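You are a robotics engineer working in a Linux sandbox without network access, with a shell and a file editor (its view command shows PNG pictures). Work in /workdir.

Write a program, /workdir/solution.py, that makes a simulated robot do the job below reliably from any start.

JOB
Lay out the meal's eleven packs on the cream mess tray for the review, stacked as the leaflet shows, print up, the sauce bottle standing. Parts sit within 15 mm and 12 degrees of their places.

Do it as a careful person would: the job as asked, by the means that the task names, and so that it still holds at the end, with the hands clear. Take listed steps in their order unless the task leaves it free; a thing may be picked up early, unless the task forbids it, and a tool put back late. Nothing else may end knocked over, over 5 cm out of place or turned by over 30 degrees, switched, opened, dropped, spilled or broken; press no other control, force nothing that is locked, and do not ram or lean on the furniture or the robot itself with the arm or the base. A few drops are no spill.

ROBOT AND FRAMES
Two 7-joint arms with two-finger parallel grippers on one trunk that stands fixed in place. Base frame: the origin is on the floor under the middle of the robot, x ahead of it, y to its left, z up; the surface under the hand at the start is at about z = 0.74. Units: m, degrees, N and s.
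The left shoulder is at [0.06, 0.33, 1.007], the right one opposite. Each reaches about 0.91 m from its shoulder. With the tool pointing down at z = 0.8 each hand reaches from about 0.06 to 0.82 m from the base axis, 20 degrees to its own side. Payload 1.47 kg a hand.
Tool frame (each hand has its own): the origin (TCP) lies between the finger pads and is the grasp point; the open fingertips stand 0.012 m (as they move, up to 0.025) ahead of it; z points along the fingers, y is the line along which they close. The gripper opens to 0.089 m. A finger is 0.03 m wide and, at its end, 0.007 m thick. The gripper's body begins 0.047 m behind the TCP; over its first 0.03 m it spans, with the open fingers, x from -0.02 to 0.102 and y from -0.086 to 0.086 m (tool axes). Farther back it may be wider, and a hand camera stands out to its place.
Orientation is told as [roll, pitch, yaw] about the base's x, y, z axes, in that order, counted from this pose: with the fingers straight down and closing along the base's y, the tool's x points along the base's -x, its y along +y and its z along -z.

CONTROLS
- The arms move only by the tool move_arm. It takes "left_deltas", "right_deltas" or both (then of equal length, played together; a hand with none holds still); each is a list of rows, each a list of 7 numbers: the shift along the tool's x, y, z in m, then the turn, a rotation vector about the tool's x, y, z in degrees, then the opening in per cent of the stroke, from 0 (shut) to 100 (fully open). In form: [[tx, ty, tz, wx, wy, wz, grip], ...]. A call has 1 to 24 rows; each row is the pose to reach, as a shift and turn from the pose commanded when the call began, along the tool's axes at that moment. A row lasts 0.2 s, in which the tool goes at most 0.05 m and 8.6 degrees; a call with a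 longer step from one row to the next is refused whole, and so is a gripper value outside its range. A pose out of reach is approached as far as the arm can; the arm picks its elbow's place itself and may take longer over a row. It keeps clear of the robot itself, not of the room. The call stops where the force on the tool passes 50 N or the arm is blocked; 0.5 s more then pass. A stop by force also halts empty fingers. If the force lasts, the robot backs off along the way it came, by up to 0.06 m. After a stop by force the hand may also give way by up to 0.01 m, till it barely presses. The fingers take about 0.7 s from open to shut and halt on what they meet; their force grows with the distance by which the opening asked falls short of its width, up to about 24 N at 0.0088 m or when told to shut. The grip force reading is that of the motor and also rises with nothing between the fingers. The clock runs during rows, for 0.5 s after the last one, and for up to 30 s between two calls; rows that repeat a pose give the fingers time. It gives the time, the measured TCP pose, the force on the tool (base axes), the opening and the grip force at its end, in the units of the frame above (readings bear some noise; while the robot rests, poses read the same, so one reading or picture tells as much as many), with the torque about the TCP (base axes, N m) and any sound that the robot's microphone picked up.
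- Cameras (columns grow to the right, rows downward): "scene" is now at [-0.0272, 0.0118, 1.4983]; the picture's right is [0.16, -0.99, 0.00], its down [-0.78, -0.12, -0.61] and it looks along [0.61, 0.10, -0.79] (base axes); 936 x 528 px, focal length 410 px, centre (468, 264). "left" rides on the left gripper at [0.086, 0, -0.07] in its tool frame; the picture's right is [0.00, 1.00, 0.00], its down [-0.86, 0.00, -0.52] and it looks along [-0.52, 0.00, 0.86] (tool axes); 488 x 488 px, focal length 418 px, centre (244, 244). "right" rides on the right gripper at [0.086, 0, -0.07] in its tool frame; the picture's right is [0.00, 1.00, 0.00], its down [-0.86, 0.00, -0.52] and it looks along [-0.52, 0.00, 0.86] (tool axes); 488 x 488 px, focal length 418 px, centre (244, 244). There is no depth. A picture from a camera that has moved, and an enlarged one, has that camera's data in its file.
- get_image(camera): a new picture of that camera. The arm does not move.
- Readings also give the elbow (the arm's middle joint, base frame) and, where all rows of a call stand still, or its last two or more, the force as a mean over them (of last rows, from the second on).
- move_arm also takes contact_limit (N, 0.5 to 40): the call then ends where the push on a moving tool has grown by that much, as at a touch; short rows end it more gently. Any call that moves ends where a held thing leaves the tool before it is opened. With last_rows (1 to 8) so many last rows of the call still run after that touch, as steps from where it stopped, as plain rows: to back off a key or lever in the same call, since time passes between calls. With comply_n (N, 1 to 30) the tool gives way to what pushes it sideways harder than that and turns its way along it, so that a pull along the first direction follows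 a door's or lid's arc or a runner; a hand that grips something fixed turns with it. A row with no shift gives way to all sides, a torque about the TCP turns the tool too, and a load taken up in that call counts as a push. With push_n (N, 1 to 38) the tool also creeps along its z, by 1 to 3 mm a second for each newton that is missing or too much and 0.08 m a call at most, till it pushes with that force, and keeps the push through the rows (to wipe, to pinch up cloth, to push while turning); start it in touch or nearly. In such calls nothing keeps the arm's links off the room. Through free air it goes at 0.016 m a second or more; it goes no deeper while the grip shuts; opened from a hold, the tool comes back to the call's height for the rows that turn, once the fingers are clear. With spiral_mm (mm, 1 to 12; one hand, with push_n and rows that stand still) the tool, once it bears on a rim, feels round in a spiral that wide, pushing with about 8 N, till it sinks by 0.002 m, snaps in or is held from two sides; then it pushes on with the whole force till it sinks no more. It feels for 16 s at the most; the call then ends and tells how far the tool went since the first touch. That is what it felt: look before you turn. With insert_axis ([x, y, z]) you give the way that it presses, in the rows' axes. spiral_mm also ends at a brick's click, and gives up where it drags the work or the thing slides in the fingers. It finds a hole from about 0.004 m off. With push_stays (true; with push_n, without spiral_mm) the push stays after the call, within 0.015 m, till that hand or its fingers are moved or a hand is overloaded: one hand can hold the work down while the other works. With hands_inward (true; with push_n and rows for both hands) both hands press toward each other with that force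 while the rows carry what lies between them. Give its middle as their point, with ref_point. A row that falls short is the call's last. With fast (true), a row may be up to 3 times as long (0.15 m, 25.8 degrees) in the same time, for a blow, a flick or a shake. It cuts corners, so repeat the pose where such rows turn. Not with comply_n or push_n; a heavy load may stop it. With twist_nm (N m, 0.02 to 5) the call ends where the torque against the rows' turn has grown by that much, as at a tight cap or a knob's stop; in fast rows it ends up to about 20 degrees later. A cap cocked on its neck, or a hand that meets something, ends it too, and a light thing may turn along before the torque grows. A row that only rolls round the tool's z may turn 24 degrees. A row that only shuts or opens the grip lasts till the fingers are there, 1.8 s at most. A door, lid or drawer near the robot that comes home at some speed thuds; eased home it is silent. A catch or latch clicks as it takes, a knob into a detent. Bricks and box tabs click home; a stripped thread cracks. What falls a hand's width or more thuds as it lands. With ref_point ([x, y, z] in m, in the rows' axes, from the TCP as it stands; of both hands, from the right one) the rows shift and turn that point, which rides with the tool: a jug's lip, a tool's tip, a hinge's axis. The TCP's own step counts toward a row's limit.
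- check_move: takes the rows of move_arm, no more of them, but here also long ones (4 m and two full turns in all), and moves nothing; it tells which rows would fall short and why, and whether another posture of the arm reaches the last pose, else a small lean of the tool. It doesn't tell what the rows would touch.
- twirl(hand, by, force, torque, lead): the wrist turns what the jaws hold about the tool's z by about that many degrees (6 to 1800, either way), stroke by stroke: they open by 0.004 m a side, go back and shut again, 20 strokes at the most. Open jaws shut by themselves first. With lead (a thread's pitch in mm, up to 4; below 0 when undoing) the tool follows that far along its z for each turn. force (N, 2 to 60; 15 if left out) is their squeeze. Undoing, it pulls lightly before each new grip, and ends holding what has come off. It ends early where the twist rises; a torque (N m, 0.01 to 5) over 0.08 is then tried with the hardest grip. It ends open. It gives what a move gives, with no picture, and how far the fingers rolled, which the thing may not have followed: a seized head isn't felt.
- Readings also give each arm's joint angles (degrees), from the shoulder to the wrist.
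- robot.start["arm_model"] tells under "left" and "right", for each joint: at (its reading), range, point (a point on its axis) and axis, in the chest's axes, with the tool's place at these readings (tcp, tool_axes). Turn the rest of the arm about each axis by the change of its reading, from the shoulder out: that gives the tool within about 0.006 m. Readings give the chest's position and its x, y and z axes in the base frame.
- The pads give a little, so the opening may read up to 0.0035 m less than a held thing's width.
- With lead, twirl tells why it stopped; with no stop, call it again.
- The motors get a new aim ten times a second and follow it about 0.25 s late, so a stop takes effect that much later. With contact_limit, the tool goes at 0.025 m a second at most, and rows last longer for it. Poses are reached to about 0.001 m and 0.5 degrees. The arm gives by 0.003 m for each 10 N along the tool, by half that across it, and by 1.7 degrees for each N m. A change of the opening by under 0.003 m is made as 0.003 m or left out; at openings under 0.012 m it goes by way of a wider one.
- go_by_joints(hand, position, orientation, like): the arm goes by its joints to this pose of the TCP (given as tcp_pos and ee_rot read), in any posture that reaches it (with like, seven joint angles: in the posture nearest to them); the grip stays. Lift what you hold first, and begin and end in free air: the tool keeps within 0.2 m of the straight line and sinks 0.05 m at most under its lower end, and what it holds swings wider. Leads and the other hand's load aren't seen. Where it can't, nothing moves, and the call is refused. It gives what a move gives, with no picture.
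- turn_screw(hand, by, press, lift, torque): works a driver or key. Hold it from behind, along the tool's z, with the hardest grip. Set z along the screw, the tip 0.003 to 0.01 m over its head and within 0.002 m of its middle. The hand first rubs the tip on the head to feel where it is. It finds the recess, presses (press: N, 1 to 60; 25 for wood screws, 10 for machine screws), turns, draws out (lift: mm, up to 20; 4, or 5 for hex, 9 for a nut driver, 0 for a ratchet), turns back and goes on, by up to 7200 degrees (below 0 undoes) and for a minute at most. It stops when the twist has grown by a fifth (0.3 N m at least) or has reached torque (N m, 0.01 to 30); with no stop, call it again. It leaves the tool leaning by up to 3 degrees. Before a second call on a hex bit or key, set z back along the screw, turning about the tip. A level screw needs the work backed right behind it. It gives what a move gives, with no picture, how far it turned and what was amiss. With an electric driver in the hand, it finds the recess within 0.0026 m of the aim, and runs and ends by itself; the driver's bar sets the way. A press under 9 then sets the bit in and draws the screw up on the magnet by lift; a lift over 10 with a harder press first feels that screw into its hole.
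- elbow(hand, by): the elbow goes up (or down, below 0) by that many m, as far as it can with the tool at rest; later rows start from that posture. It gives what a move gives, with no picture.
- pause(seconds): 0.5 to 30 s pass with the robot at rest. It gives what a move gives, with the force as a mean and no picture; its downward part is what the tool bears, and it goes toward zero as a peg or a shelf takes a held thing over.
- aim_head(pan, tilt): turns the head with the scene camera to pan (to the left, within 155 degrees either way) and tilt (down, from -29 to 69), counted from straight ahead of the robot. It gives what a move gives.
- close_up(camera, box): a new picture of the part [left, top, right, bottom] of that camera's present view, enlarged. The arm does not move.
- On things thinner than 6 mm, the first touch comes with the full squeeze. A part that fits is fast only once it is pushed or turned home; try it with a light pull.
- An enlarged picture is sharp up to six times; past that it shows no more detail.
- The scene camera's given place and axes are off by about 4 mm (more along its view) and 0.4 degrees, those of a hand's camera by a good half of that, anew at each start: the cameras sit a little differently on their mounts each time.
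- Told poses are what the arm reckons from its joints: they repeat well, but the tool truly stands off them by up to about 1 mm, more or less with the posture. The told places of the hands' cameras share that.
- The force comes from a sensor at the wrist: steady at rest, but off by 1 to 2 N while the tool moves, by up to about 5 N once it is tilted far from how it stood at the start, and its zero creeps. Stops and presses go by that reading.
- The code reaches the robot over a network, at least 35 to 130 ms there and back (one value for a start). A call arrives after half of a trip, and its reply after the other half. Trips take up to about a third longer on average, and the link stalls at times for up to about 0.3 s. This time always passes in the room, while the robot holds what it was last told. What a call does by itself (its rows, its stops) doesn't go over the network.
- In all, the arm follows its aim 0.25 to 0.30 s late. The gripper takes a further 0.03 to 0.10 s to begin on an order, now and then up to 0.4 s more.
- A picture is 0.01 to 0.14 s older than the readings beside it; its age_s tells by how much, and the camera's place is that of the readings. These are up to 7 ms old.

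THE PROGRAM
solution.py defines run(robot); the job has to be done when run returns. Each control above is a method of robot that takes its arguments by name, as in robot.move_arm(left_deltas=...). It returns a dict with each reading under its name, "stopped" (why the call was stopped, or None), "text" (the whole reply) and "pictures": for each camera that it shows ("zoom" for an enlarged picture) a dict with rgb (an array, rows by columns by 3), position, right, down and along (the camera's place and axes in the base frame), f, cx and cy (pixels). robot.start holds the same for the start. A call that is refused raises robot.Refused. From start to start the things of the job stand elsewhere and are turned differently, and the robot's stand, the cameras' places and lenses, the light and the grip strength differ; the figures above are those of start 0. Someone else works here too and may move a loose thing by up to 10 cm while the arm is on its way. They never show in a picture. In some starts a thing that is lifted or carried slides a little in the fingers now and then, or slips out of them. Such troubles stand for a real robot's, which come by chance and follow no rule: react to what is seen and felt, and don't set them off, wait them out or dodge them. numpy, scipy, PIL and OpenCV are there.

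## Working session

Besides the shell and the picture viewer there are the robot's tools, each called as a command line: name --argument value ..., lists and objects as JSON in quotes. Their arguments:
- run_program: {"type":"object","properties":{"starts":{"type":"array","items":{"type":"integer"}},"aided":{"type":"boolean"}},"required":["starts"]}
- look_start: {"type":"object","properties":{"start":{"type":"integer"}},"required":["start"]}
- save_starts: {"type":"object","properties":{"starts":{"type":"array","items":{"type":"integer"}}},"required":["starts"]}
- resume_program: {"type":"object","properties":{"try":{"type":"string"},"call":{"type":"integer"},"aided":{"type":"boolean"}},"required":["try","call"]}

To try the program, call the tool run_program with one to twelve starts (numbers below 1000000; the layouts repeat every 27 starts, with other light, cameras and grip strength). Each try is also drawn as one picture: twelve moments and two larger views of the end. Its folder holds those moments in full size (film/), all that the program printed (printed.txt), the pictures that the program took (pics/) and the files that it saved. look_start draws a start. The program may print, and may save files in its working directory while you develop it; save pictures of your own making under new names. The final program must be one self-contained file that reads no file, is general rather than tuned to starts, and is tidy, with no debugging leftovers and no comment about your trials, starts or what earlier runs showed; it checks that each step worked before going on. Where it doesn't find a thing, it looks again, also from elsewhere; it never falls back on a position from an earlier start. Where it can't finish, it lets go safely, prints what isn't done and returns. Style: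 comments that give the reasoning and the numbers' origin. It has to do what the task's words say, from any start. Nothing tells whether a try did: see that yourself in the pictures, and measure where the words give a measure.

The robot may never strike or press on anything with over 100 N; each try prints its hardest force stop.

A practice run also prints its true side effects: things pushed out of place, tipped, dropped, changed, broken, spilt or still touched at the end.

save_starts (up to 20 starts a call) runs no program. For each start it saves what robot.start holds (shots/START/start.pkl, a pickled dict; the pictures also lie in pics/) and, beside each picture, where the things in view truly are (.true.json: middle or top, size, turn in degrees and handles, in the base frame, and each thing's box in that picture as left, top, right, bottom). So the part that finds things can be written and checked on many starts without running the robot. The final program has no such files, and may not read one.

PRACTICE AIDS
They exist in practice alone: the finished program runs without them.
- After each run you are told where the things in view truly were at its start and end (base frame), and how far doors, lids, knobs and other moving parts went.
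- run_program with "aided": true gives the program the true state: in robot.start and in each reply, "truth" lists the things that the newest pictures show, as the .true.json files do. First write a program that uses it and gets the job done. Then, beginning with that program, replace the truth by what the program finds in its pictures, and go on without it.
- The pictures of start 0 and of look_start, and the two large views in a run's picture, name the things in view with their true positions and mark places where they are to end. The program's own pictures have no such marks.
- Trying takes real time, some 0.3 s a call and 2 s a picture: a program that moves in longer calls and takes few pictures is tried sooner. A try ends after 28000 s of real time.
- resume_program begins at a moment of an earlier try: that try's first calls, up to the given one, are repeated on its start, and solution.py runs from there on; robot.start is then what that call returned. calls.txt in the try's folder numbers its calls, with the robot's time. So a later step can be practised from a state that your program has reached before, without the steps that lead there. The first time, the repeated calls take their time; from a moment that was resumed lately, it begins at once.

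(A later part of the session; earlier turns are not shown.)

View /workdir/dev/v/sheet0.png

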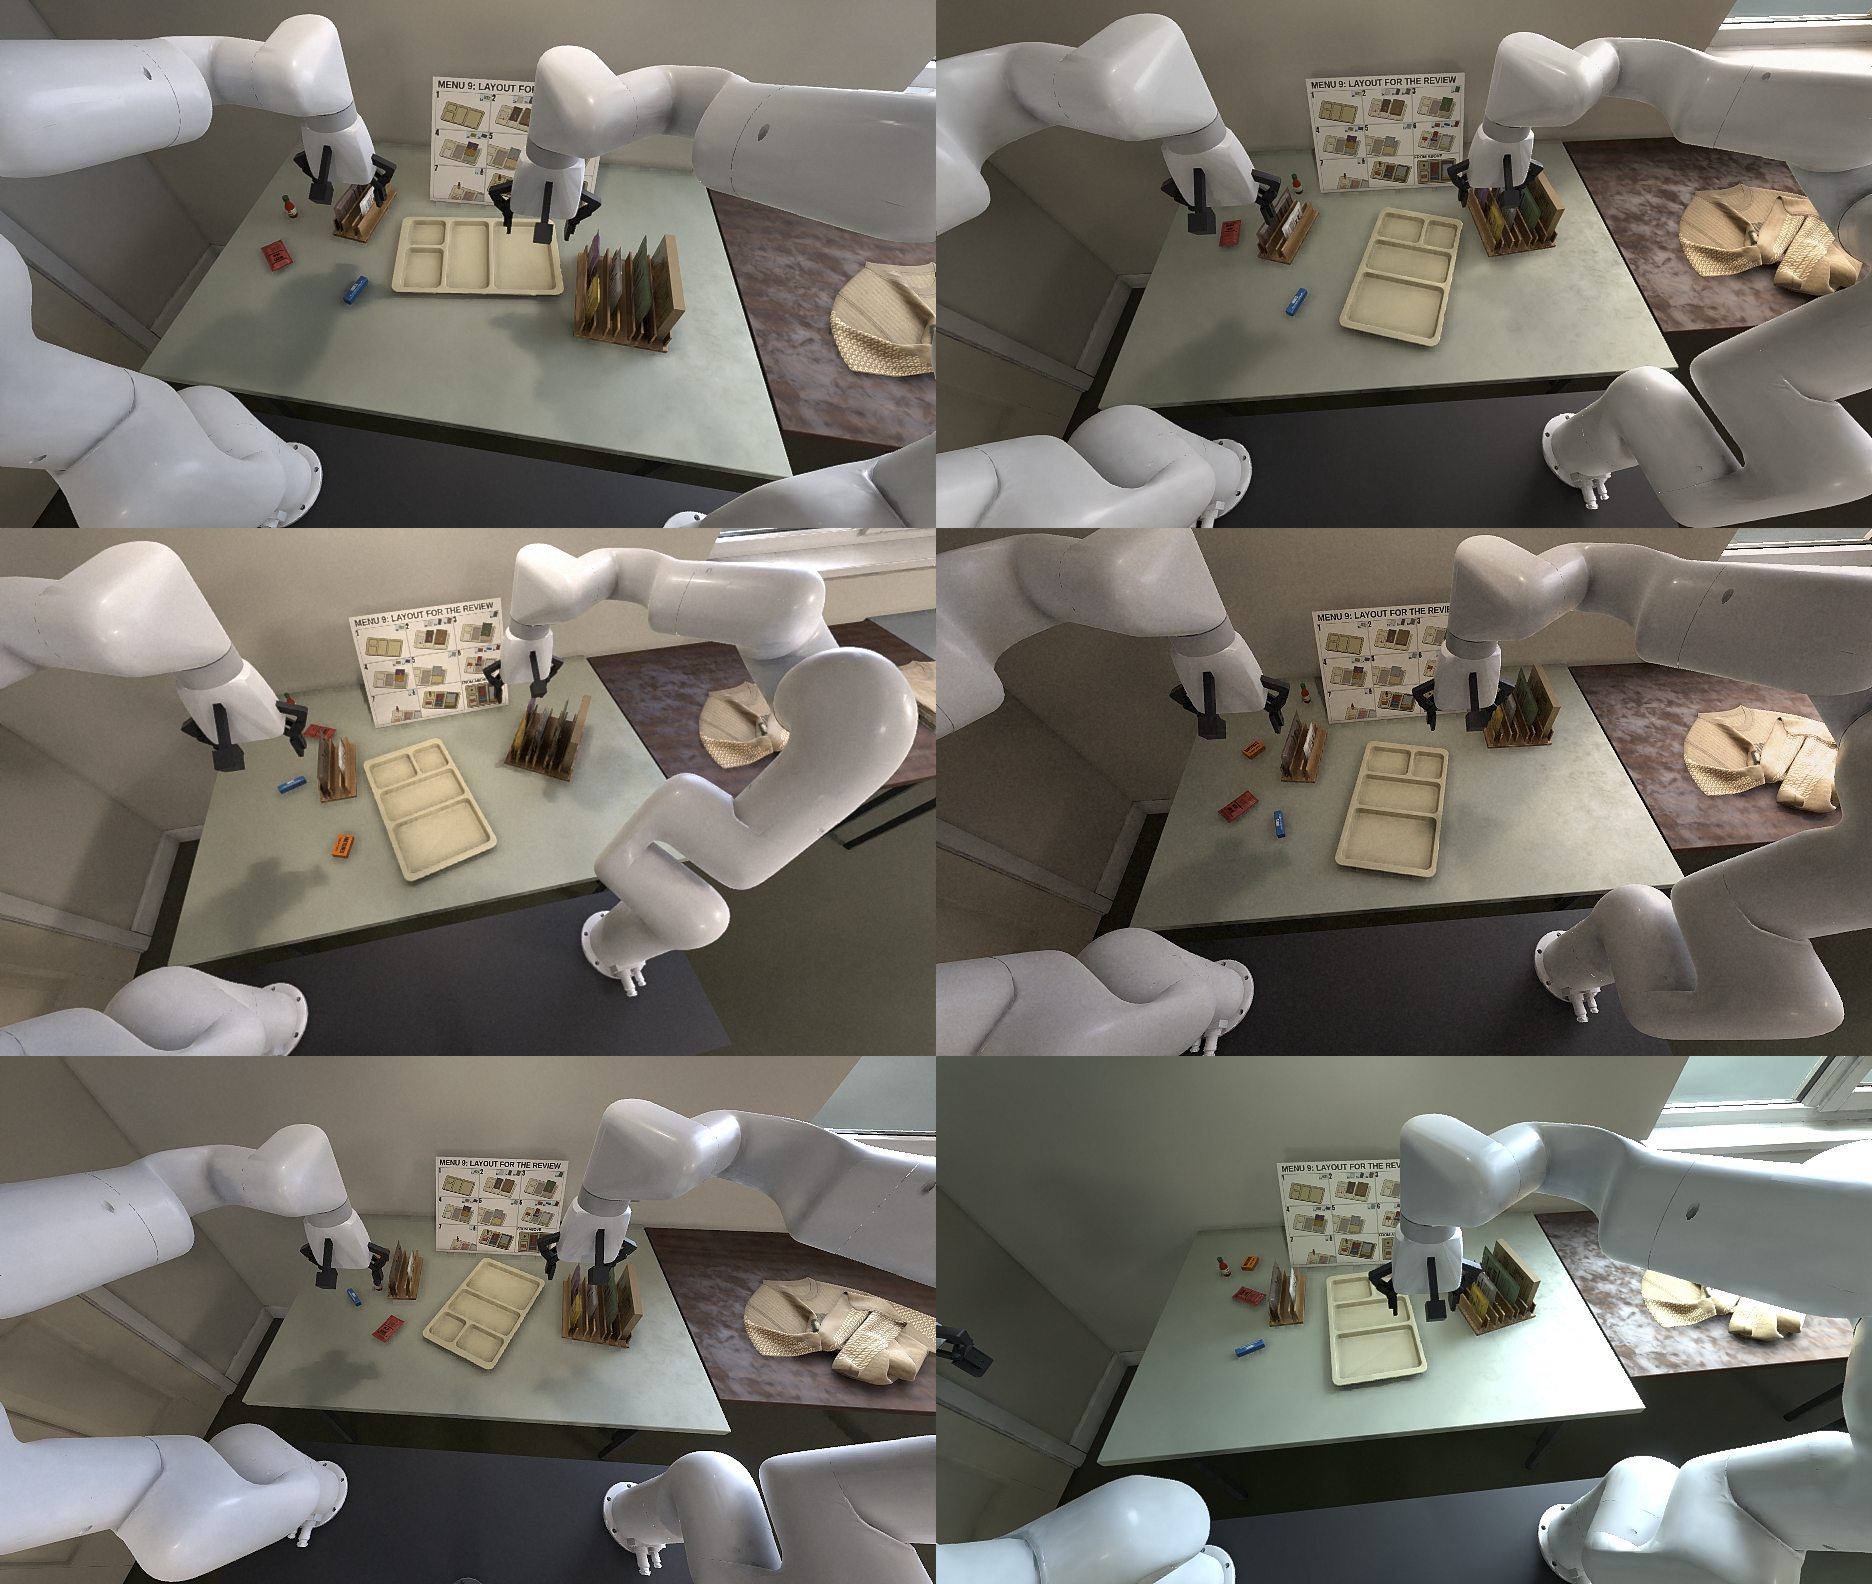

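```bash
cd /workdir; python3 -c "
import json,pickle
import numpy as np
for s in range(27):
    T={}
    for c in ['scene','left','right']:
        d=json.load(open(f'shots/{s}/pics/000_{c}.true.json'))
        for t in d['things']:
            n=t['name']
            if n=='pouch rack': n='R' if t['size'][0]>0.1 else 'r'
            T[n]=t
    f=lambda n:('%.2f,%5.2f,%4d'%(T[n]['centre'][0],T[n]['centre'][1],T[n]['yaw'])) if n in T else '      -        '
    print('%2d'%s,' | '.join(f(n) for n in ['mess tray','sundries pack','cracker pouch','jam pouch','mint roll','match box','mini sauce bottle','layout leaflet']), T['mess tray']['foot_top_z'][0], len(T))
"

```

```text
 0 0.59, 0.08, -82 | 0.52,-0.22, -94 | 0.69, 0.41, -99 | 0.51, 0.55, 133 | 0.45, 0.33, -17 | 0.85, 0.44, -52 | 0.65, 0.57, -84 | 0.86, 0.03, -88 0.74 15
 1 0.49,-0.04, 162 | 0.63,-0.31, -84 | 0.64, 0.28,-109 | 0.64, 0.42, -85 | 0.41, 0.22, -25 | 0.78, 0.47,  52 | 0.79, 0.25, 106 |       -         0.74 14
 2 0.47,-0.01,-167 | 0.62,-0.36,-123 | 0.62, 0.24, -90 | 0.79, 0.27, 152 | 0.60, 0.33, -69 | 0.39, 0.20, 162 | 0.91, 0.35, 101 | 0.88,-0.10, -88 0.74 15
 3 0.46,-0.03, 167 | 0.74,-0.37, -92 | 0.65, 0.24, -98 | 0.48, 0.37,  44 | 0.42, 0.26,  13 | 0.67, 0.36, -43 | 0.87, 0.23,-126 |       -         0.74 13
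 4 0.58,-0.02, -27 | 0.59,-0.32, -98 | 0.70, 0.28, -88 | 0.49, 0.27,  62 | 0.60, 0.40,-140 | 0.80, 0.35,-170 | 0.65, 0.34,  23 |       -         0.74 14
 5 0.62, 0.01,-176 | 0.67,-0.30, -75 | 0.72, 0.27, -88 | 0.75, 0.36, -29 | 0.56, 0.32, 114 | 0.89, 0.38, -13 | 0.86, 0.44, -25 |       -         0.74 12
 6 0.67, 0.04, -84 | 0.59,-0.26, -83 | 0.71, 0.38,-107 | 0.54, 0.44,  49 | 0.86, 0.34,  44 | 0.85, 0.47,  32 | 0.67, 0.52,  68 |       -         0.74 14
 7 0.46, 0.07,-166 | 0.51,-0.24,-119 | 0.65, 0.35,-104 | 0.63, 0.44, -92 | 0.83, 0.32,-164 | 0.79, 0.50, -74 | 0.72, 0.22,-103 |       -         0.74 14
 8 0.61,-0.05,  -1 | 0.59,-0.29, -76 | 0.70, 0.23, -62 | 0.48, 0.23,-102 | 0.89, 0.15,-132 | 0.66, 0.35, 144 | 0.78, 0.39,-147 |       -         0.74 14
 9 0.62, 0.04, -90 | 0.59,-0.29, -63 | 0.49, 0.35, -85 | 0.61, 0.45,   7 | 0.41, 0.20,  85 | 0.72, 0.43, -40 | 0.67, 0.32,  94 |       -         0.74 14
10 0.53, 0.04, 140 | 0.65,-0.28, -72 | 0.66, 0.37, -81 | 0.63, 0.50,  33 | 0.49, 0.43,-126 | 0.49, 0.35,-126 | 0.93, 0.33, -29 |       -         0.74 13
11 0.52,-0.03, -13 | 0.51,-0.35,-113 | 0.62, 0.21, -88 | 0.46, 0.30,-102 | 0.59, 0.30,-119 | 0.74, 0.36, 129 | 0.86, 0.29, -78 |       -         0.74 14
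12 0.60, 0.04,   4 | 0.69,-0.21,-100 | 0.66, 0.34, -85 | 0.69, 0.47, -26 | 0.88, 0.44, -81 | 0.55, 0.22,  31 | 0.43, 0.30, 138 |       -         0.74 13
13 0.63,-0.06, -84 | 0.56,-0.36, -94 | 0.68, 0.26, -98 | 0.56, 0.37,  91 | 0.37, 0.23, 174 | 0.62, 0.44,  28 | 0.85, 0.25, 127 |       -         0.74 13
14 0.61,-0.05,-175 | 0.69,-0.31,-100 | 0.61, 0.22, -96 | 0.92, 0.33, 112 | 0.79, 0.18, -10 | 0.71, 0.30,  55 | 0.81, 0.26, 109 |       -         0.74 12
15 0.53,-0.03,-166 | 0.62,-0.34,-125 | 0.63, 0.24, -87 | 0.50, 0.41, -53 | 0.68, 0.37,  46 | 0.87, 0.30,  16 | 0.52, 0.31,  20 |       -         0.74 13
16 0.60,-0.06,  -5 | 0.58,-0.32, -62 | 0.69, 0.27, -95 | 0.49, 0.38,-162 | 0.77, 0.33,-177 | 0.55, 0.14,  26 | 0.69, 0.12,  -6 |       -         0.74 14
17 0.66,-0.03, -76 | 0.68,-0.33, -89 | 0.66, 0.28, -86 | 0.47, 0.25,-155 | 0.84, 0.27,  77 | 0.64, 0.43, -59 | 0.91, 0.30, -73 |       -         0.74 13
18 0.61,-0.06,  22 | 0.59,-0.37, -75 | 0.73, 0.21, -85 | 0.63, 0.30,-114 | 0.72, 0.35,  67 | 0.84, 0.34, -58 | 0.53, 0.41, 149 |       -         0.74 12
19 0.61,-0.14,-177 | 0.68,-0.35, -90 | 0.74, 0.27, -91 | 0.58, 0.29,  84 | 0.51, 0.04, 157 | 0.90, 0.34,-156 | 0.73, 0.06, 146 |       -         0.74 14
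20 0.51,-0.06, -12 | 0.70,-0.33, -90 | 0.51, 0.26,-127 | 0.53, 0.41,   6 | 0.68, 0.13,-177 | 0.72, 0.47,  96 | 0.87, 0.25,-112 |       -         0.74 13
21 0.62,-0.05, -86 | 0.57,-0.37,-105 | 0.64, 0.26, -97 | 0.40, 0.27, 139 | 0.53, 0.44, 152 | 0.81, 0.31, 162 | 0.79, 0.25, -71 |       -         0.74 14
22 0.55, 0.12,  -6 | 0.56,-0.16,-108 | 0.59, 0.35, -89 | 0.53, 0.46,  67 | 0.56, 0.60,  91 | 0.66, 0.46,-151 | 0.73, 0.30, 173 |       -         0.74 14
23 0.62, 0.10,  95 | 0.64,-0.24,-109 | 0.64, 0.43,-107 | 0.82, 0.55, -75 | 0.37, 0.29,-139 | 0.51, 0.60,  90 | 0.78, 0.38, -84 |       -         0.74 13
24 0.63, 0.04,  -1 | 0.65,-0.21, -92 | 0.73, 0.34, -91 | 0.82, 0.45, -17 | 0.57, 0.26, -18 | 0.61, 0.42, 162 | 0.83, 0.20, 136 |       -         0.74 13
25 0.67,-0.01, -90 | 0.56,-0.32,-106 | 0.67, 0.31, -75 | 0.51, 0.41,-149 | 0.89, 0.36,-157 | 0.51, 0.19, 155 | 0.77, 0.44, -40 |       -         0.74 14
26 0.57, 0.04, -89 | 0.70,-0.29,-118 | 0.71, 0.37, -79 | 0.54, 0.31, 165 | 0.44, 0.30,-115 | 0.72, 0.52,  93 | 0.71, 0.44,  85 |       -         0.74 13
```

look_start --start 8

```text
time: 0.0
left_tcp_pos: [0.4879, 0.2171, 0.982]
left_ee_rot: [-0.1, 0.0, 0.0]
left_force: [0.0, 0.0, 0.0]
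left_wrist_torque: [0.0, 0.0, 0.0]
left_grip_width: 0.0889
left_grasp_force: 0.0
left_joint angles: [103.1, -34.5, -74.3, 118.7, -34.4, 74.8, -137.9]
left_elbow: [0.1439, 0.4689, 1.256]
right_tcp_pos: [0.5047, -0.2347, 0.9793]
right_ee_rot: [0.0, 0.0, -0.1]
right_force: [0.0, 0.0, 0.0]
right_wrist_torque: [0.0, 0.0, 0.0]
right_grip_width: 0.0889
right_grasp_force: 0.1
right_joint angles: [82.1, -8.7, -67.0, 118.4, -8.8, 65.3, -160.9]
right_elbow: [0.104, -0.3601, 1.3001]
chest position: [-0.0, 0.0001, 1.0069]
chest axes: [[1.0, -0.0004, 0.0], [0.0004, 1.0, 0.0], [0.0, 0.0, 1.0]]
head pan, tilt: [-7.4, 49.8]
pictures: runs/003_start8/pics/000_scene.png, runs/003_start8/pics/000_right.png, runs/003_start8/pics/000_left.png
```

View /workdir/runs/003_start8/pics/000_scene.png

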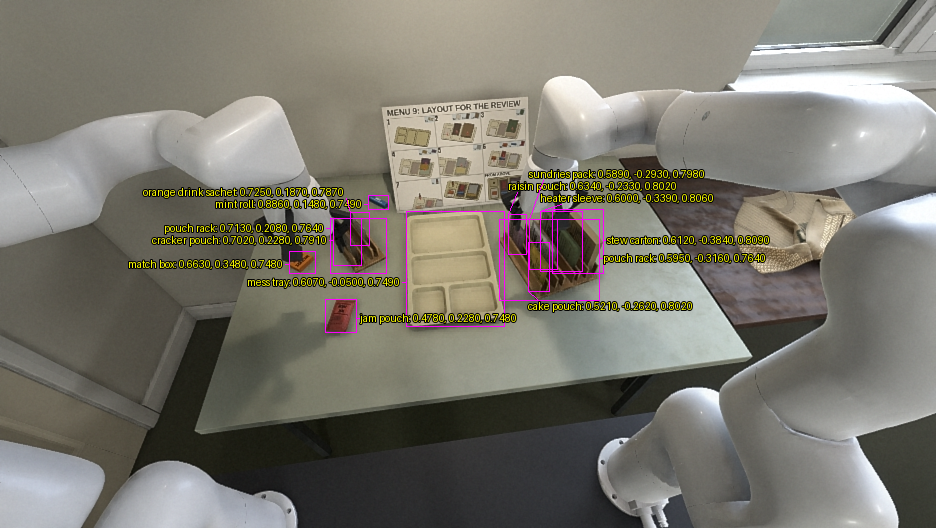

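```bash
cd /workdir; cat > solution.py <<'EOF'
import numpy as np, pickle
from scipy.spatial.transform import Rotation as Rot
from PIL import Image
R0=np.diag([-1.,1,-1])
def rot_of(e): return Rot.from_euler('xyz',e,degrees=True).as_matrix()@R0
def eul_of(R): return Rot.from_matrix(R@R0.T).as_euler('xyz',degrees=True)
class B:
    def __init__(s,robot):
        s.r=robot; s.last=robot.start
        s.P={h:np.array(robot.start[h+'_tcp_pos']) for h in('left','right')}
        s.R={h:rot_of(robot.start[h+'_ee_rot']) for h in('left','right')}
        s.g={'left':100,'right':100}
    def go(s,h,p,R=None,g=None,**kw):
        p=np.array(p,float); R=s.R[h] if R is None else R; g=s.g[h] if g is None else g
        while True:
            d=s.R[h].T@(p-s.P[h]); w=Rot.from_matrix(s.R[h].T@R).as_rotvec(degrees=True)
            n=int(max(1,np.ceil(np.linalg.norm(d)/.045),np.ceil(np.linalg.norm(w)/8)))
            m=min(n,24)
            rows=[list(d*(i+1)/n)+list(w*(i+1)/n)+[g] for i in range(m)]
            o=s.r.move_arm(**{h+'_deltas':[[float(v) for v in r] for r in rows]},**kw)
            s.P[h]=np.array(o[h+'_tcp_pos']); s.R[h]=rot_of(o[h+'_ee_rot']); s.g[h]=g
            if m==n or o['stopped']: break
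        print(o['text']); print(list(o.keys()), list(o.get('pictures',{}).keys()))
        return o
def run(robot):
    b=B(robot)
    b.go('left',[.35,.5,1.05]); b.go('right',[.35,-.5,1.05])
    o=robot.get_image(camera='scene')
    print(o['text'])
    p=o['pictures']['scene']
    T={t['name']:t for t in o['truth']['things']} if isinstance(o['truth'],dict) else {t['name']:t for t in o['truth']}
    print(o['truth'])
    for n in ['layout leaflet','mess tray']:
        c=np.array(T[n]['centre'])-p['position']
        u=p['cx']+p['f']*c@p['right']/(c@p['along']); v=p['cy']+p['f']*c@p['down']/(c@p['along'])
        z=robot.close_up(camera='scene',box=[int(u-100),int(v-75),int(u+100),int(v+75)])
        print(z['text'],{k:(v.shape if k=='rgb' else v) for k,v in z['pictures']['zoom'].items()})
        if n=='layout leaflet':
            for du in(-50,0,50):
                for dv in(-35,5,45):
                    z=robot.close_up(camera='scene',box=[int(u+du-40),int(v+dv-30),int(u+du+40),int(v+dv+30)])
EOF
```

```text
(no output)
```

run_program --starts '[0]' --aided true

```text
start 0: the program crashed; ended at 6 s after 3 calls; force stops 0; side effects: none; picture: runs/004_start0/film.png
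truly, at the start (base frame, m): mess tray middle [0.588, 0.082, 0.749], turned -82.0 degrees; stew carton middle [0.513, -0.31, 0.809], turned -94.0 degrees; heater sleeve middle [0.516, -0.263, 0.806], turned -94.0 degrees; raisin pouch middle [0.578, -0.172, 0.802], turned -94.0 degrees; cake pouch middle [0.462, -0.167, 0.802], turned -94.0 degrees; sundries pack middle [0.518, -0.216, 0.798], turned -94.0 degrees; cracker pouch middle [0.691, 0.411, 0.791], turned -99.0 degrees; jam pouch middle [0.514, 0.552, 0.748], turned 133.0 degrees; mint roll middle [0.447, 0.334, 0.749], turned -17.0 degrees; orange drink sachet middle [0.684, 0.365, 0.787], turned -99.0 degrees; match box middle [0.851, 0.444, 0.748], turned -52.0 degrees; mini sauce bottle middle [0.652, 0.573, 0.772], turned -84.0 degrees; pouch rack middle [0.517, -0.24, 0.764], turned -93.0 degrees; pouch rack middle [0.688, 0.388, 0.764], turned -99.0 degrees; layout leaflet middle [0.863, 0.028, 0.873], turned -88.0 degrees
truly, at the end (base frame, m): mess tray middle [0.588, 0.082, 0.749], turned -82.0 degrees; stew carton middle [0.513, -0.31, 0.809], turned -94.0 degrees; heater sleeve middle [0.516, -0.263, 0.806], turned -94.0 degrees; raisin pouch middle [0.578, -0.172, 0.802], turned -94.0 degrees; cake pouch middle [0.462, -0.167, 0.802], turned -94.0 degrees; sundries pack middle [0.518, -0.216, 0.798], turned -94.0 degrees; cracker pouch middle [0.691, 0.411, 0.791], turned -99.0 degrees; jam pouch middle [0.514, 0.552, 0.748], turned 133.0 degrees; mint roll middle [0.447, 0.334, 0.749], turned -17.0 degrees; orange drink sachet middle [0.684, 0.365, 0.787], turned -99.0 degrees; match box middle [0.851, 0.444, 0.748], turned -52.0 degrees; mini sauce bottle middle [0.652, 0.573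, 0.772], turned -84.0 degrees; pouch rack middle [0.517, -0.24, 0.764], turned -93.0 degrees
t_force', 'right_wrist_torque', 'right_grip_width', 'right_grasp_force', 'right_joint angles', 'right_elbow', "right joints allow a turn about the tool's z of", 'chest position', 'chest axes', 'head pan, tilt', 'truth', 'pictures'] []
taken
[{'name': 'mess tray', 'centre': [0.588, 0.082, 0.749], 'size': [0.38, 0.23, 0.018], 'yaw': -82.0, 'tilt': 0, 'foot_top_z': [0.74, 0.758]}, {'name': 'stew carton', 'centre': [0.513, -0.31, 0.809], 'size': [0.118, 0.186, 0.021], 'yaw': -94.0, 'tilt': 90, 'foot_top_z': [0.75, 0.868]}, {'name': 'heater sleeve', 'centre': [0.516, -0.263, 0.806], 'size': [0.112, 0.18, 0.008], 'yaw': -94.0, 'tilt': 90, 'foot_top_z': [0.75, 0.862]}, {'name': 'raisin pouch', 'centre': [0.578, -0.172, 0.802], 'size': [0.104, 0.084, 0.014], 'yaw': -94.0, 'tilt': 90, 'foot_top_z': [0.75, 0.854]}, {'name': 'cake pouch', 'centre': [0.462, -0.167, 0.802], 'size': [0.104, 0.084, 0.014], 'yaw': -94.0, 'tilt': 90, 'foot_top_z': [0.75, 0.854]}, {'name': 'sundries pack', 'centre': [0.518, -0.216, 0.798], 'size': [0.096, 0.124, 0.012], 'yaw': -94.0, 'tilt': 90, 'foot_top_z': [0.75, 0.846]}, {'name': 'cracker pouch', 'centre': [0.691, 0.411, 0.791], 'size': [0.082, 0.172, 0.016], 'yaw': -99.0, 'tilt': 90, 'foot_top_z': [0.75, 0.832]}, {'name': 'jam pouch', 'centre': [0.514, 0.552, 0.748], 'size': [0.05, 0.088, 0.016], 'yaw': 133.0, 'tilt': 0, 'foot_top_z': [0.74, 0.756]}, {'name': 'mint roll', 'centre': [0.447, 0.334, 0.749], 'size': [0.07, 0.018, 0.018], 'yaw': -17.0, 'tilt': 0, 'foot_top_z': [0.74, 0.758]}, {'name': 'orange drink sachet', 'centre': [0.684, 0.365, 0.787], 'size': [0.074, 0.098, 0.008], 'yaw': -99.0, 'tilt': 90, 'foot_top_z': [0.75, 0.824]}, {'name': 'match box',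 'centre': [0.851, 0.444, 0.748], 'size': [0.053, 0.036, 0.016], 'yaw': -52.0, 'tilt': 0, 'foot_top_z': [0.74, 0.756]}, {'name': 'mini sauce bottle', 'centre': [0.652, 0.573, 0.772], 'size': [0.023, 0.023, 0.065], 'yaw': -84.0, 'tilt': 0, 'foot_top_z': [0.74, 0.805]}, {'name': 'pouch rack', 'centre': [0.517, -0.24, 0.764], 'size': [0.185, 0.225, 0.048], 'yaw': -93.0, 'tilt': 0, 'foot_top_z': [0.74, 0.788]}]
Traceback (most recent call last):
  File "solution.py", line 34, in run
    c=np.array(T[n]['centre'])-p['position']
               ~^^^
KeyError: 'layout leaflet'
```

```bash
cd /workdir; ls -R runs/004_start0; cat runs/004_start0/calls.txt | cut -c1-300; head -c 3500 runs/004_start0/printed.txt; sed -i "s/c=np.array(T\[n\]\['centre'\])/c=np.array(T[n]['centre'] if n in T else [0.87,0.028,0.873])/; s/    print(o\['truth'\])//" solution.py
```

```text
runs/004_start0:
calls.txt
film
film.png
pics
printed.txt
solution.py

runs/004_start0/film:
00_0s.png
01_0s.png
02_6s.png
03_6s.png
04_6s.png
05_6s.png
06_6s.png
07_6s.png
08_6s.png
09_6s.png
10_6s.png
11_6s.png

runs/004_start0/pics:
000_left.json
000_left.png
000_right.json
000_right.png
000_scene.json
000_scene.png
004_scene.json
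004_scene.png
1 2.6 s move_arm
2 6.2 s move_arm
3 6.3 s get_image
time: 2.6
left_tcp_pos: [0.3501, 0.4993, 1.0506]
left_ee_rot: [0.0, 0.0, 0.0]
left_force: [-0.1, -0.1, 0.1]
left_wrist_torque: [0.02, -0.03, 0.0]
left_grip_width: 0.0887
left_grasp_force: 0.1
left_joint angles: [40.4, -50.0, -47.0, 127.0, -34.1, 91.7, -175.4]
left_elbow: [-0.0689, 0.4898, 1.223]
right_tcp_pos: [0.4612, -0.0336, 0.9952]
right_ee_rot: [-0.1, 0.1, 0.0]
right_force: [0.1, -0.2, -0.3]
right_wrist_torque: [0.03, 0.02, 0.0]
right_grip_width: 0.0887
right_grasp_force: 0.1
right_joint angles: [20.8, 4.8, 16.3, 106.8, -1.5, 68.7, -142.5]
right_elbow: [0.1252, -0.2899, 1.2948]
left joints allow a turn about the tool's z of: [40.0, -360.0]
chest position: [-0.0001, -0.0001, 1.0069]
chest axes: [[1.0, 0.0, 0.0], [0.0, 1.0, 0.0], [0.0, 0.0, 1.0]]
head pan, tilt: [9.0, 52.1]
['stopped', 'text', 'time', 'left_tcp_pos', 'left_ee_rot', 'left_force', 'left_wrist_torque', 'left_grip_width', 'left_grasp_force', 'left_joint angles', 'left_elbow', 'right_tcp_pos', 'right_ee_rot', 'right_force', 'right_wrist_torque', 'right_grip_width', 'right_grasp_force', 'right_joint angles', 'right_elbow', "left joints allow a turn about the tool's z of", 'chest position', 'chest axes', 'head pan, tilt', 'truth', 'pictures'] []
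time: 6.2
left_tcp_pos: [0.3505, 0.4989, 1.0505]
left_ee_rot: [0.0, 0.0, 0.0]
left_force: [-0.1, 0.0, 0.4]
left_wrist_torque: [-0.01, -0.02, -0.01]
left_grip_width: 0.0887
left_grasp_force: 0.0
left_joint angles: [40.4, -50.0, -47.0, 127.0, -34.0, 91.7, -175.4]
left_elbow: [-0.068, 0.4901, 1.2229]
right_tcp_pos: [0.3514, -0.4988, 1.0498]
right_ee_rot: [-0.1, 0.0, 0.1]
right_force: [-0.1, -0.3, -0.1]
right_wrist_torque: [0.05, -0.02, 0.0]
right_grip_width: 0.0887
right_grasp_force: 0.1
right_joint angles: [40.7, -49.9, -47.2, 127.0, -34.2, 91.6, -175.2]
right_elbow: [-0.067, -0.4899, 1.2228]
right joints allow a turn about the tool's z of: [360.0, -40.0]
chest position: [-0.0001, -0.0001, 1.0069]
chest axes: [[1.0, 0.0, 0.0], [0.0, 1.0, 0.0], [0.0, 0.0, 1.0]]
head pan, tilt: [9.0, 52.1]
['stopped', 'text', 'time', 'left_tcp_pos', 'left_ee_rot', 'left_force', 'left_wrist_torque', 'left_grip_width', 'left_grasp_force', 'left_joint angles', 'left_elbow', 'right_tcp_pos', 'right_ee_rot', 'right_force', 'right_wrist_torque', 'right_grip_width', 'right_grasp_force', 'right_joint angles', 'right_elbow', "right joints allow a turn about the tool's z of", 'chest position', 'chest axes', 'head pan, tilt', 'truth', 'pictures'] []
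taken
[{'name': 'mess tray', 'centre': [0.588, 0.082, 0.749], 'size': [0.38, 0.23, 0.018], 'yaw': -82.0, 'tilt': 0, 'foot_top_z': [0.74, 0.758]}, {'name': 'stew carton', 'centre': [0.513, -0.31, 0.809], 'size': [0.118, 0.186, 0.021], 'yaw': -94.0, 'tilt': 90, 'foot_top_z': [0.75, 0.868]}, {'name': 'heater sleeve', 'centre': [0.516, -0.263, 0.806], 'size': [0.112, 0.18, 0.008], 'yaw': -94.0, 'tilt': 90, 'foot_top_z': [0.75, 0.862]}, {'name': 'raisin pouch', 'centre': [0.578, -0.172, 0.802], 'size': [0.104, 0.084, 0.014], 'yaw': -94.0, 'tilt': 90, 'foot_top_z': [0.75, 0.854]}, {'name': 'cake pouch', 'centre': [0.462, -0.167, 0.802], 'size': [0.104, 0.084, 0.014], 'yaw': -94.0, 'tilt': 90, 'foot_top_z': [0.75, 0.854]}, {'name': 'sundries pack', 'centre': [0.518, -0.216, 0.798], 'size': [0.096, 0.124, 0.012], 'yaw': -94.0, 'tilt': 90, 'foot_top_z': [0.75, 0.846]}, {'name': 'cracker pouch', 'centre': [0.691, 0.411, 0.791], 'size': [0.082, 0.172, 0.016], 'yaw': -99.0, 'tilt': 90, 'foot_top_z': [0.75, 0.832]}, {'name': 'jam p
```

run_program --starts '[0]' --aided true

```text
start 0: the program ran to its end; ended at 8 s after 14 calls; force stops 0; side effects: none; picture: runs/005_start0/film.png
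truly, at the start (base frame, m): mess tray middle [0.588, 0.082, 0.749], turned -82.0 degrees; stew carton middle [0.513, -0.31, 0.809], turned -94.0 degrees; heater sleeve middle [0.516, -0.263, 0.806], turned -94.0 degrees; raisin pouch middle [0.578, -0.172, 0.802], turned -94.0 degrees; cake pouch middle [0.462, -0.167, 0.802], turned -94.0 degrees; sundries pack middle [0.518, -0.216, 0.798], turned -94.0 degrees; cracker pouch middle [0.691, 0.411, 0.791], turned -99.0 degrees; jam pouch middle [0.514, 0.552, 0.748], turned 133.0 degrees; mint roll middle [0.447, 0.334, 0.749], turned -17.0 degrees; orange drink sachet middle [0.684, 0.365, 0.787], turned -99.0 degrees; match box middle [0.851, 0.444, 0.748], turned -52.0 degrees; mini sauce bottle middle [0.652, 0.573, 0.772], turned -84.0 degrees; pouch rack middle [0.517, -0.24, 0.764], turned -93.0 degrees; pouch rack middle [0.688, 0.388, 0.764], turned -99.0 degrees; layout leaflet middle [0.863, 0.028, 0.873], turned -88.0 degrees
truly, at the end (base frame, m): mess tray middle [0.588, 0.082, 0.749], turned -82.0 degrees; stew carton middle [0.513, -0.31, 0.809], turned -94.0 degrees; heater sleeve middle [0.516, -0.263, 0.806], turned -94.0 degrees; raisin pouch middle [0.578, -0.172, 0.802], turned -94.0 degrees; cake pouch middle [0.462, -0.167, 0.802], turned -94.0 degrees; sundries pack middle [0.518, -0.216, 0.798], turned -94.0 degrees; cracker pouch middle [0.691, 0.411, 0.791], turned -99.0 degrees; jam pouch middle [0.514, 0.552, 0.748], turned 133.0 degrees; mint roll middle [0.447, 0.334, 0.749], turned -17.0 degrees; orange drink sachet middle [0.684, 0.365, 0.787], turned -99.0 degrees; match box middle [0.851, 0.444, 0.748], turned -52.0 degrees; mini sauce bottle middle [0.652, 0.573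, 0.772], turned -84.0 degrees; pouch rack middle [0.517, -0.24, 0.764], turned -93.0 degrees
1.2948]
left joints allow a turn about the tool's z of: [40.0, -360.0]
chest position: [-0.0001, -0.0001, 1.0069]
chest axes: [[1.0, 0.0, 0.0], [0.0, 1.0, 0.0], [0.0, 0.0, 1.0]]
head pan, tilt: [9.0, 52.1]
['stopped', 'text', 'time', 'left_tcp_pos', 'left_ee_rot', 'left_force', 'left_wrist_torque', 'left_grip_width', 'left_grasp_force', 'left_joint angles', 'left_elbow', 'right_tcp_pos', 'right_ee_rot', 'right_force', 'right_wrist_torque', 'right_grip_width', 'right_grasp_force', 'right_joint angles', 'right_elbow', "left joints allow a turn about the tool's z of", 'chest position', 'chest axes', 'head pan, tilt', 'truth', 'pictures'] []
time: 6.2
left_tcp_pos: [0.3505, 0.4991, 1.0506]
left_ee_rot: [0.0, 0.0, 0.0]
left_force: [-0.1, 0.1, 0.2]
left_wrist_torque: [-0.02, -0.02, -0.01]
left_grip_width: 0.0887
left_grasp_force: 0.0
left_joint angles: [40.4, -50.0, -47.0, 127.0, -34.0, 91.7, -175.4]
left_elbow: [-0.068, 0.4901, 1.2229]
right_tcp_pos: [0.3514, -0.4991, 1.0504]
right_ee_rot: [-0.1, 0.0, 0.1]
right_force: [0.1, -0.2, -0.2]
right_wrist_torque: [0.03, 0.01, 0.0]
right_grip_width: 0.0887
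right_grasp_force: 0.1
right_joint angles: [40.6, -49.8, -47.1, 126.9, -34.1, 91.7, -175.3]
right_elbow: [-0.067, -0.4899, 1.2228]
right joints allow a turn about the tool's z of: [360.0, -40.0]
chest position: [-0.0001, -0.0001, 1.0069]
chest axes: [[1.0, 0.0, 0.0], [0.0, 1.0, 0.0], [0.0, 0.0, 1.0]]
head pan, tilt: [9.0, 52.1]
['stopped', 'text', 'time', 'left_tcp_pos', 'left_ee_rot', 'left_force', 'left_wrist_torque', 'left_grip_width', 'left_grasp_force', 'left_joint angles', 'left_elbow', 'right_tcp_pos', 'right_ee_rot', 'right_force', 'right_wrist_torque', 'right_grip_width', 'right_grasp_force', 'right_joint angles', 'right_elbow', "right joints allow a turn about the tool's z of", 'chest position', 'chest axes', 'head pan, tilt', 'truth', 'pictures'] []
taken
3.52 times; it has an f, cx and cy of its own {'position': array([-0.0272,  0.0118,  1.4983]), 'right': array([ 0.1561, -0.9877,  0.    ]), 'down': array([-0.7795, -0.1232, -0.6141]), 'along': array([ 0.6066,  0.0959, -0.7892]), 'f': 1442.8, 'cx': 299.0, 'cy': 707.5, 'age_s': 0.048, 'rgb': (528, 936, 3)}
3.52 times; it has an f, cx and cy of its own {'position': array([-0.0272,  0.0118,  1.4983]), 'right': array([ 0.1561, -0.9877,  0.    ]), 'down': array([-0.7795, -0.1232, -0.6141]), 'along': array([ 0.6066,  0.0959, -0.7892]), 'f': 1442.8, 'cx': 429.3, 'cy': 306.2, 'age_s': 0.029, 'rgb': (528, 936, 3)}
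```

```bash
cd /workdir; ls runs/005_start0/pics; cat runs/005_start0/calls.txt
```

```text
000_left.json
000_left.png
000_right.json
000_right.png
000_scene.json
000_scene.png
004_scene.json
004_scene.png
005_zoom.json
005_zoom.png
006_zoom.json
006_zoom.png
007_zoom.json
007_zoom.png
008_zoom.json
008_zoom.png
009_zoom.json
009_zoom.png
010_zoom.json
010_zoom.png
011_zoom.json
011_zoom.png
012_zoom.json
012_zoom.png
013_zoom.json
013_zoom.png
014_zoom.json
014_zoom.png
015_zoom.json
015_zoom.png
1 2.6 s move_arm
2 6.2 s move_arm
3 6.3 s get_image
4 6.4 s close_up
5 6.5 s close_up
6 6.6 s close_up
7 6.7 s close_up
8 6.8 s close_up
9 6.9 s close_up
10 7.0 s close_up
11 7.1 s close_up
12 7.2 s close_up
13 7.3 s close_up
14 7.5 s close_up
```

View /workdir/runs/005_start0/pics/005_zoom.png

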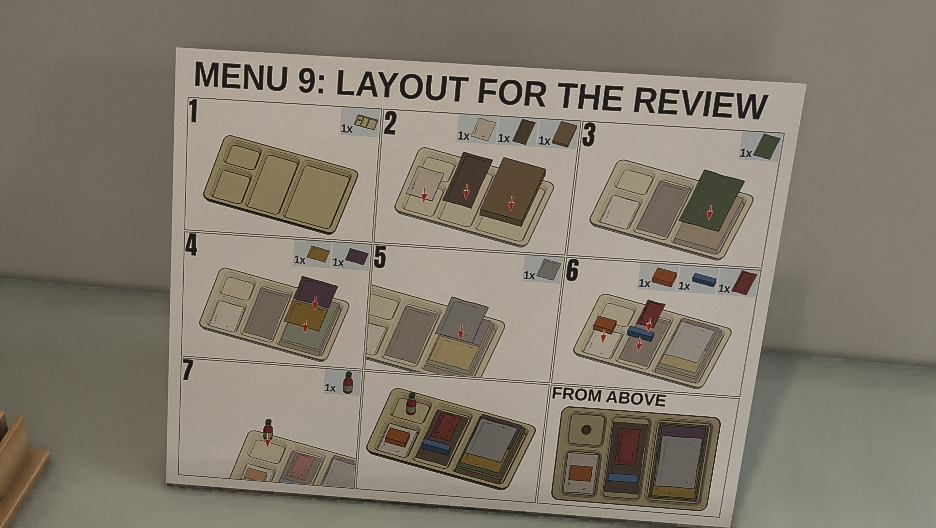

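View /workdir/runs/005_start0/film.png

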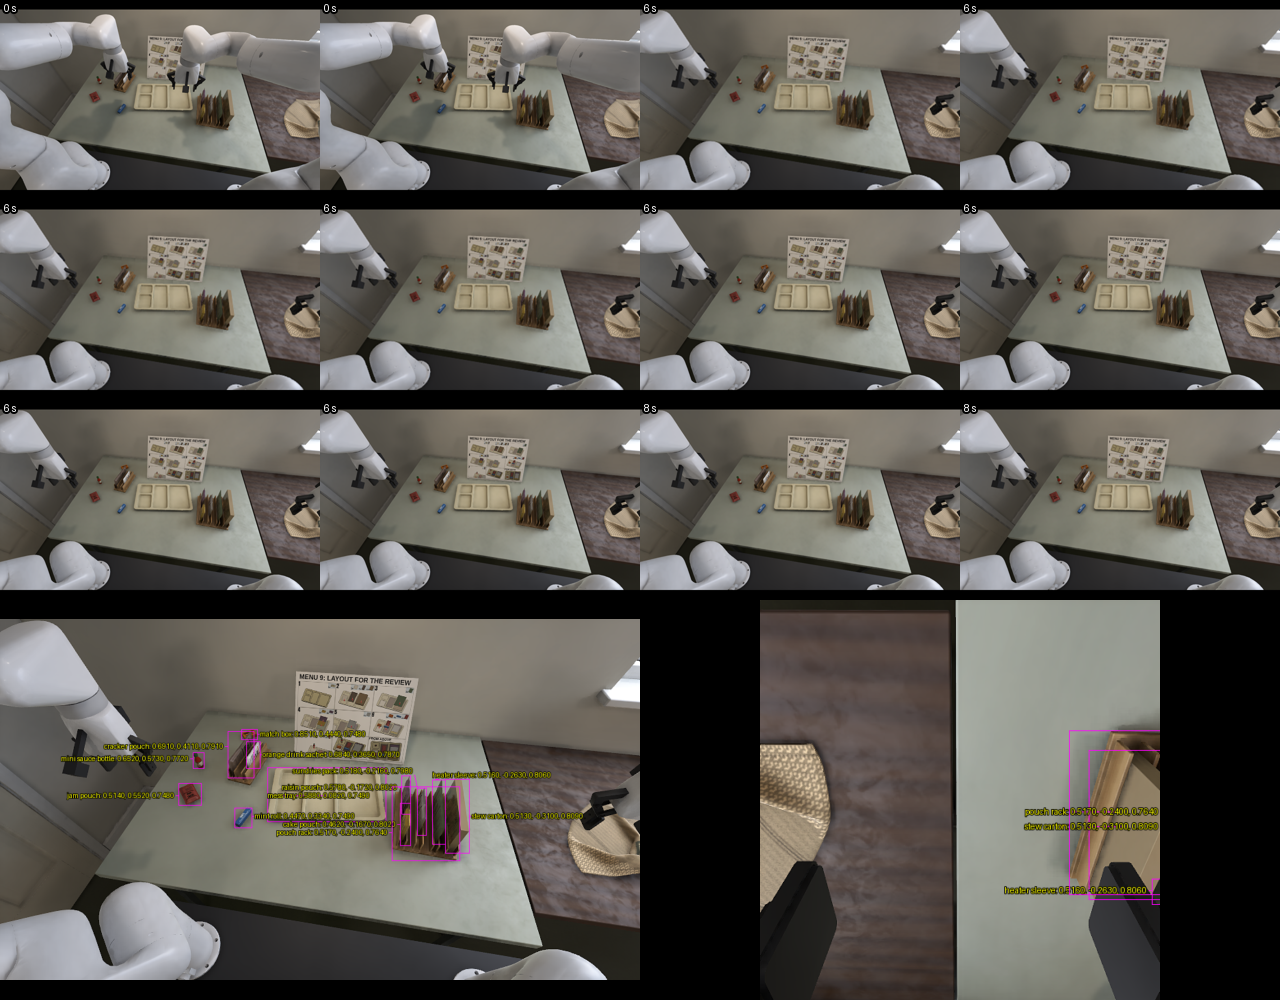

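```bash
cd /workdir; cat > dev/base.py <<'EOF'
import numpy as np, pickle
from scipy.spatial.transform import Rotation as Rot
from PIL import Image
R0=np.diag([-1.,1,-1])
def rot_of(e): return Rot.from_euler('xyz',e,degrees=True).as_matrix()@R0
def eul_of(R): return Rot.from_matrix(R@R0.T).as_euler('xyz',degrees=True)
def Rx(a): return Rot.from_euler('x',a,degrees=True).as_matrix()
def Ry(a): return Rot.from_euler('y',a,degrees=True).as_matrix()
def Rz(a): return Rot.from_euler('z',a,degrees=True).as_matrix()
CAM=np.array([.086,0,-.07]); CAMDIR=np.array([-.5183,0,.8552])
class B:
    def __init__(s,robot):
        s.r=robot; s.last=robot.start
        s.P={h:np.array(robot.start[h+'_tcp_pos']) for h in('left','right')}
        s.R={h:rot_of(robot.start[h+'_ee_rot']) for h in('left','right')}
        s.g={h:min(100,robot.start[h+'_grip_width']/.0887*100) for h in s.P}
    def go(s,h,p,R=None,g=None,hold=0,step=.045,**kw):
        p=np.array(p,float); R=s.R[h] if R is None else R; g=s.g[h] if g is None else g
        while True:
            d=s.R[h].T@(p-s.P[h]); w=Rot.from_matrix(s.R[h].T@R).as_rotvec(degrees=True)
            n=int(max(1,np.ceil(np.linalg.norm(d)/step),np.ceil(np.linalg.norm(w)/8)))
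            m=min(n,24)
            rows=[list(d*(i+1)/n)+list(w*(i+1)/n)+[g] for i in range(m)]
            rows=(rows+[rows[-1]]*hold)[:24]
            o=s.r.move_arm(**{h+'_deltas':[[float(v) for v in r] for r in rows]},**kw)
            s.P[h]=np.array(o[h+'_tcp_pos']); s.R[h]=rot_of(o[h+'_ee_rot']); s.g[h]=g
            if m==n or o['stopped']: break
        s.last=o
        print(h,o['time'],o[h+'_tcp_pos'],o[h+'_ee_rot'],'err %.4f'%np.linalg.norm(p-s.P[h]),o[h+'_force'],o[h+'_grip_width'],o[h+'_grasp_force'],o['stopped'] or '')
        return o
    def look(s,h,target,R,dist):
        c=np.array(target)-dist*(R@CAMDIR)
        s.go(h,c-R@CAM,R)
    def zoom(s,cam,p,pt,half):
        c=np.array(pt)-p['position']
        u=p['cx']+p['f']*c@p['right']/(c@p['along']); v=p['cy']+p['f']*c@p['down']/(c@p['along'])
        return s.r.close_up(camera=cam,box=[int(u-half),int(v-half),int(u+half),int(v+half)])
EOF
cat dev/base.py > solution.py; cat >> solution.py <<'EOF'
def run(robot):
    b=B(robot)
    b.go('left',[.35,.5,1.05])
    b.look('right',[.85,.028,.87],Ry(-25)@R0,.42)
    o=robot.get_image(camera='right')
    for u in (110,244,378):
        for v in (160,240,320):
            robot.close_up(camera='right',box=[u-80,v-80,u+80,v+80])
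    b.go('right',[.35,-.5,1.05],R0)
    b.look('left',[.588,.082,.75],Ry(31)@R0,.55)
    o=robot.get_image(camera='left')
    b.go('left',[.35,.5,1.05],R0)
    p=robot.get_image(camera='scene')['pictures']['scene']
    b.zoom('scene',p,[.517,-.24,.79],70)
    b.zoom('scene',p,[.688,.388,.79],50)
EOF
```

```text
(no output)
```

run_program --starts '[0]'

```text
start 0: the program ran to its end; ended at 14 s after 19 calls; force stops 0; side effects: none; picture: runs/006_start0/film.png
truly, at the start (base frame, m): mess tray middle [0.588, 0.082, 0.749], turned -82.0 degrees; stew carton middle [0.513, -0.31, 0.809], turned -94.0 degrees; heater sleeve middle [0.516, -0.263, 0.806], turned -94.0 degrees; raisin pouch middle [0.578, -0.172, 0.802], turned -94.0 degrees; cake pouch middle [0.462, -0.167, 0.802], turned -94.0 degrees; sundries pack middle [0.518, -0.216, 0.798], turned -94.0 degrees; cracker pouch middle [0.691, 0.411, 0.791], turned -99.0 degrees; jam pouch middle [0.514, 0.552, 0.748], turned 133.0 degrees; mint roll middle [0.447, 0.334, 0.749], turned -17.0 degrees; orange drink sachet middle [0.684, 0.365, 0.787], turned -99.0 degrees; match box middle [0.851, 0.444, 0.748], turned -52.0 degrees; mini sauce bottle middle [0.652, 0.573, 0.772], turned -84.0 degrees; pouch rack middle [0.517, -0.24, 0.764], turned -93.0 degrees; pouch rack middle [0.688, 0.388, 0.764], turned -99.0 degrees; layout leaflet middle [0.863, 0.028, 0.873], turned -88.0 degrees
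truly, at the end (base frame, m): mess tray middle [0.588, 0.082, 0.749], turned -82.0 degrees; stew carton middle [0.513, -0.31, 0.809], turned -94.0 degrees; heater sleeve middle [0.516, -0.263, 0.806], turned -94.0 degrees; raisin pouch middle [0.578, -0.172, 0.802], turned -94.0 degrees; cake pouch middle [0.462, -0.167, 0.802], turned -94.0 degrees; sundries pack middle [0.518, -0.216, 0.798], turned -94.0 degrees; cracker pouch middle [0.691, 0.411, 0.791], turned -99.0 degrees; jam pouch middle [0.514, 0.552, 0.748], turned 133.0 degrees; mint roll middle [0.447, 0.334, 0.749], turned -17.0 degrees; orange drink sachet middle [0.684, 0.365, 0.787], turned -99.0 degrees; match box middle [0.851, 0.444, 0.748], turned -52.0 degrees; mini sauce bottle middle [0.652, 0.573, 0.772], turned -84.0 degrees; pouch rack middle [0.517, -0.24, 0.764], turned -93.0 degrees
left 2.6 [0.3507, 0.4993, 1.0505] [0.0, 0.0, 0.0] err 0.0011 [-0.2, -0.2, 0.1] 0.0887 0.1 
right 4.0 [0.6082, 0.0282, 1.0769] [0.1, -24.9, -0.1] err 0.0006 [-0.1, 0.0, -0.5] 0.0887 0.1 
right 8.4 [0.3511, -0.5001, 1.0482] [0.0, -0.1, 0.1] err 0.0021 [0.4, 0.2, -0.1] 0.0887 0.1 
left 11.2 [0.5381, 0.2115, 1.1503] [-0.1, 21.2, 0.1] err 0.1617 [-0.5, -0.2, 0.1] 0.0887 0.3 
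left 13.9 [0.3498, 0.5004, 1.0501] [-0.2, 0.0, -0.1] err 0.0005 [-0.1, 0.4, 0.0] 0.0887 0.0
```

```bash
cd /workdir; ls runs/006_start0/pics/*.png; python3 -c "
from PIL import Image
import glob
f=sorted(glob.glob('runs/006_start0/pics/*zoom.png'))[:9]
W=Image.new('RGB',(488*3,488*3))
for i,n in enumerate(f):
    W.paste(Image.open(n),((i//3)*488,(i%3)*488))
W.rotate(180).save('dev/v/a.png')
"
```

```text
runs/006_start0/pics/000_left.png
runs/006_start0/pics/000_right.png
runs/006_start0/pics/000_scene.png
runs/006_start0/pics/003_right.png
runs/006_start0/pics/004_zoom.png
runs/006_start0/pics/005_zoom.png
runs/006_start0/pics/006_zoom.png
runs/006_start0/pics/007_zoom.png
runs/006_start0/pics/008_zoom.png
runs/006_start0/pics/009_zoom.png
runs/006_start0/pics/010_zoom.png
runs/006_start0/pics/011_zoom.png
runs/006_start0/pics/012_zoom.png
runs/006_start0/pics/016_left.png
runs/006_start0/pics/019_scene.png
runs/006_start0/pics/020_zoom.png
runs/006_start0/pics/021_zoom.png
```

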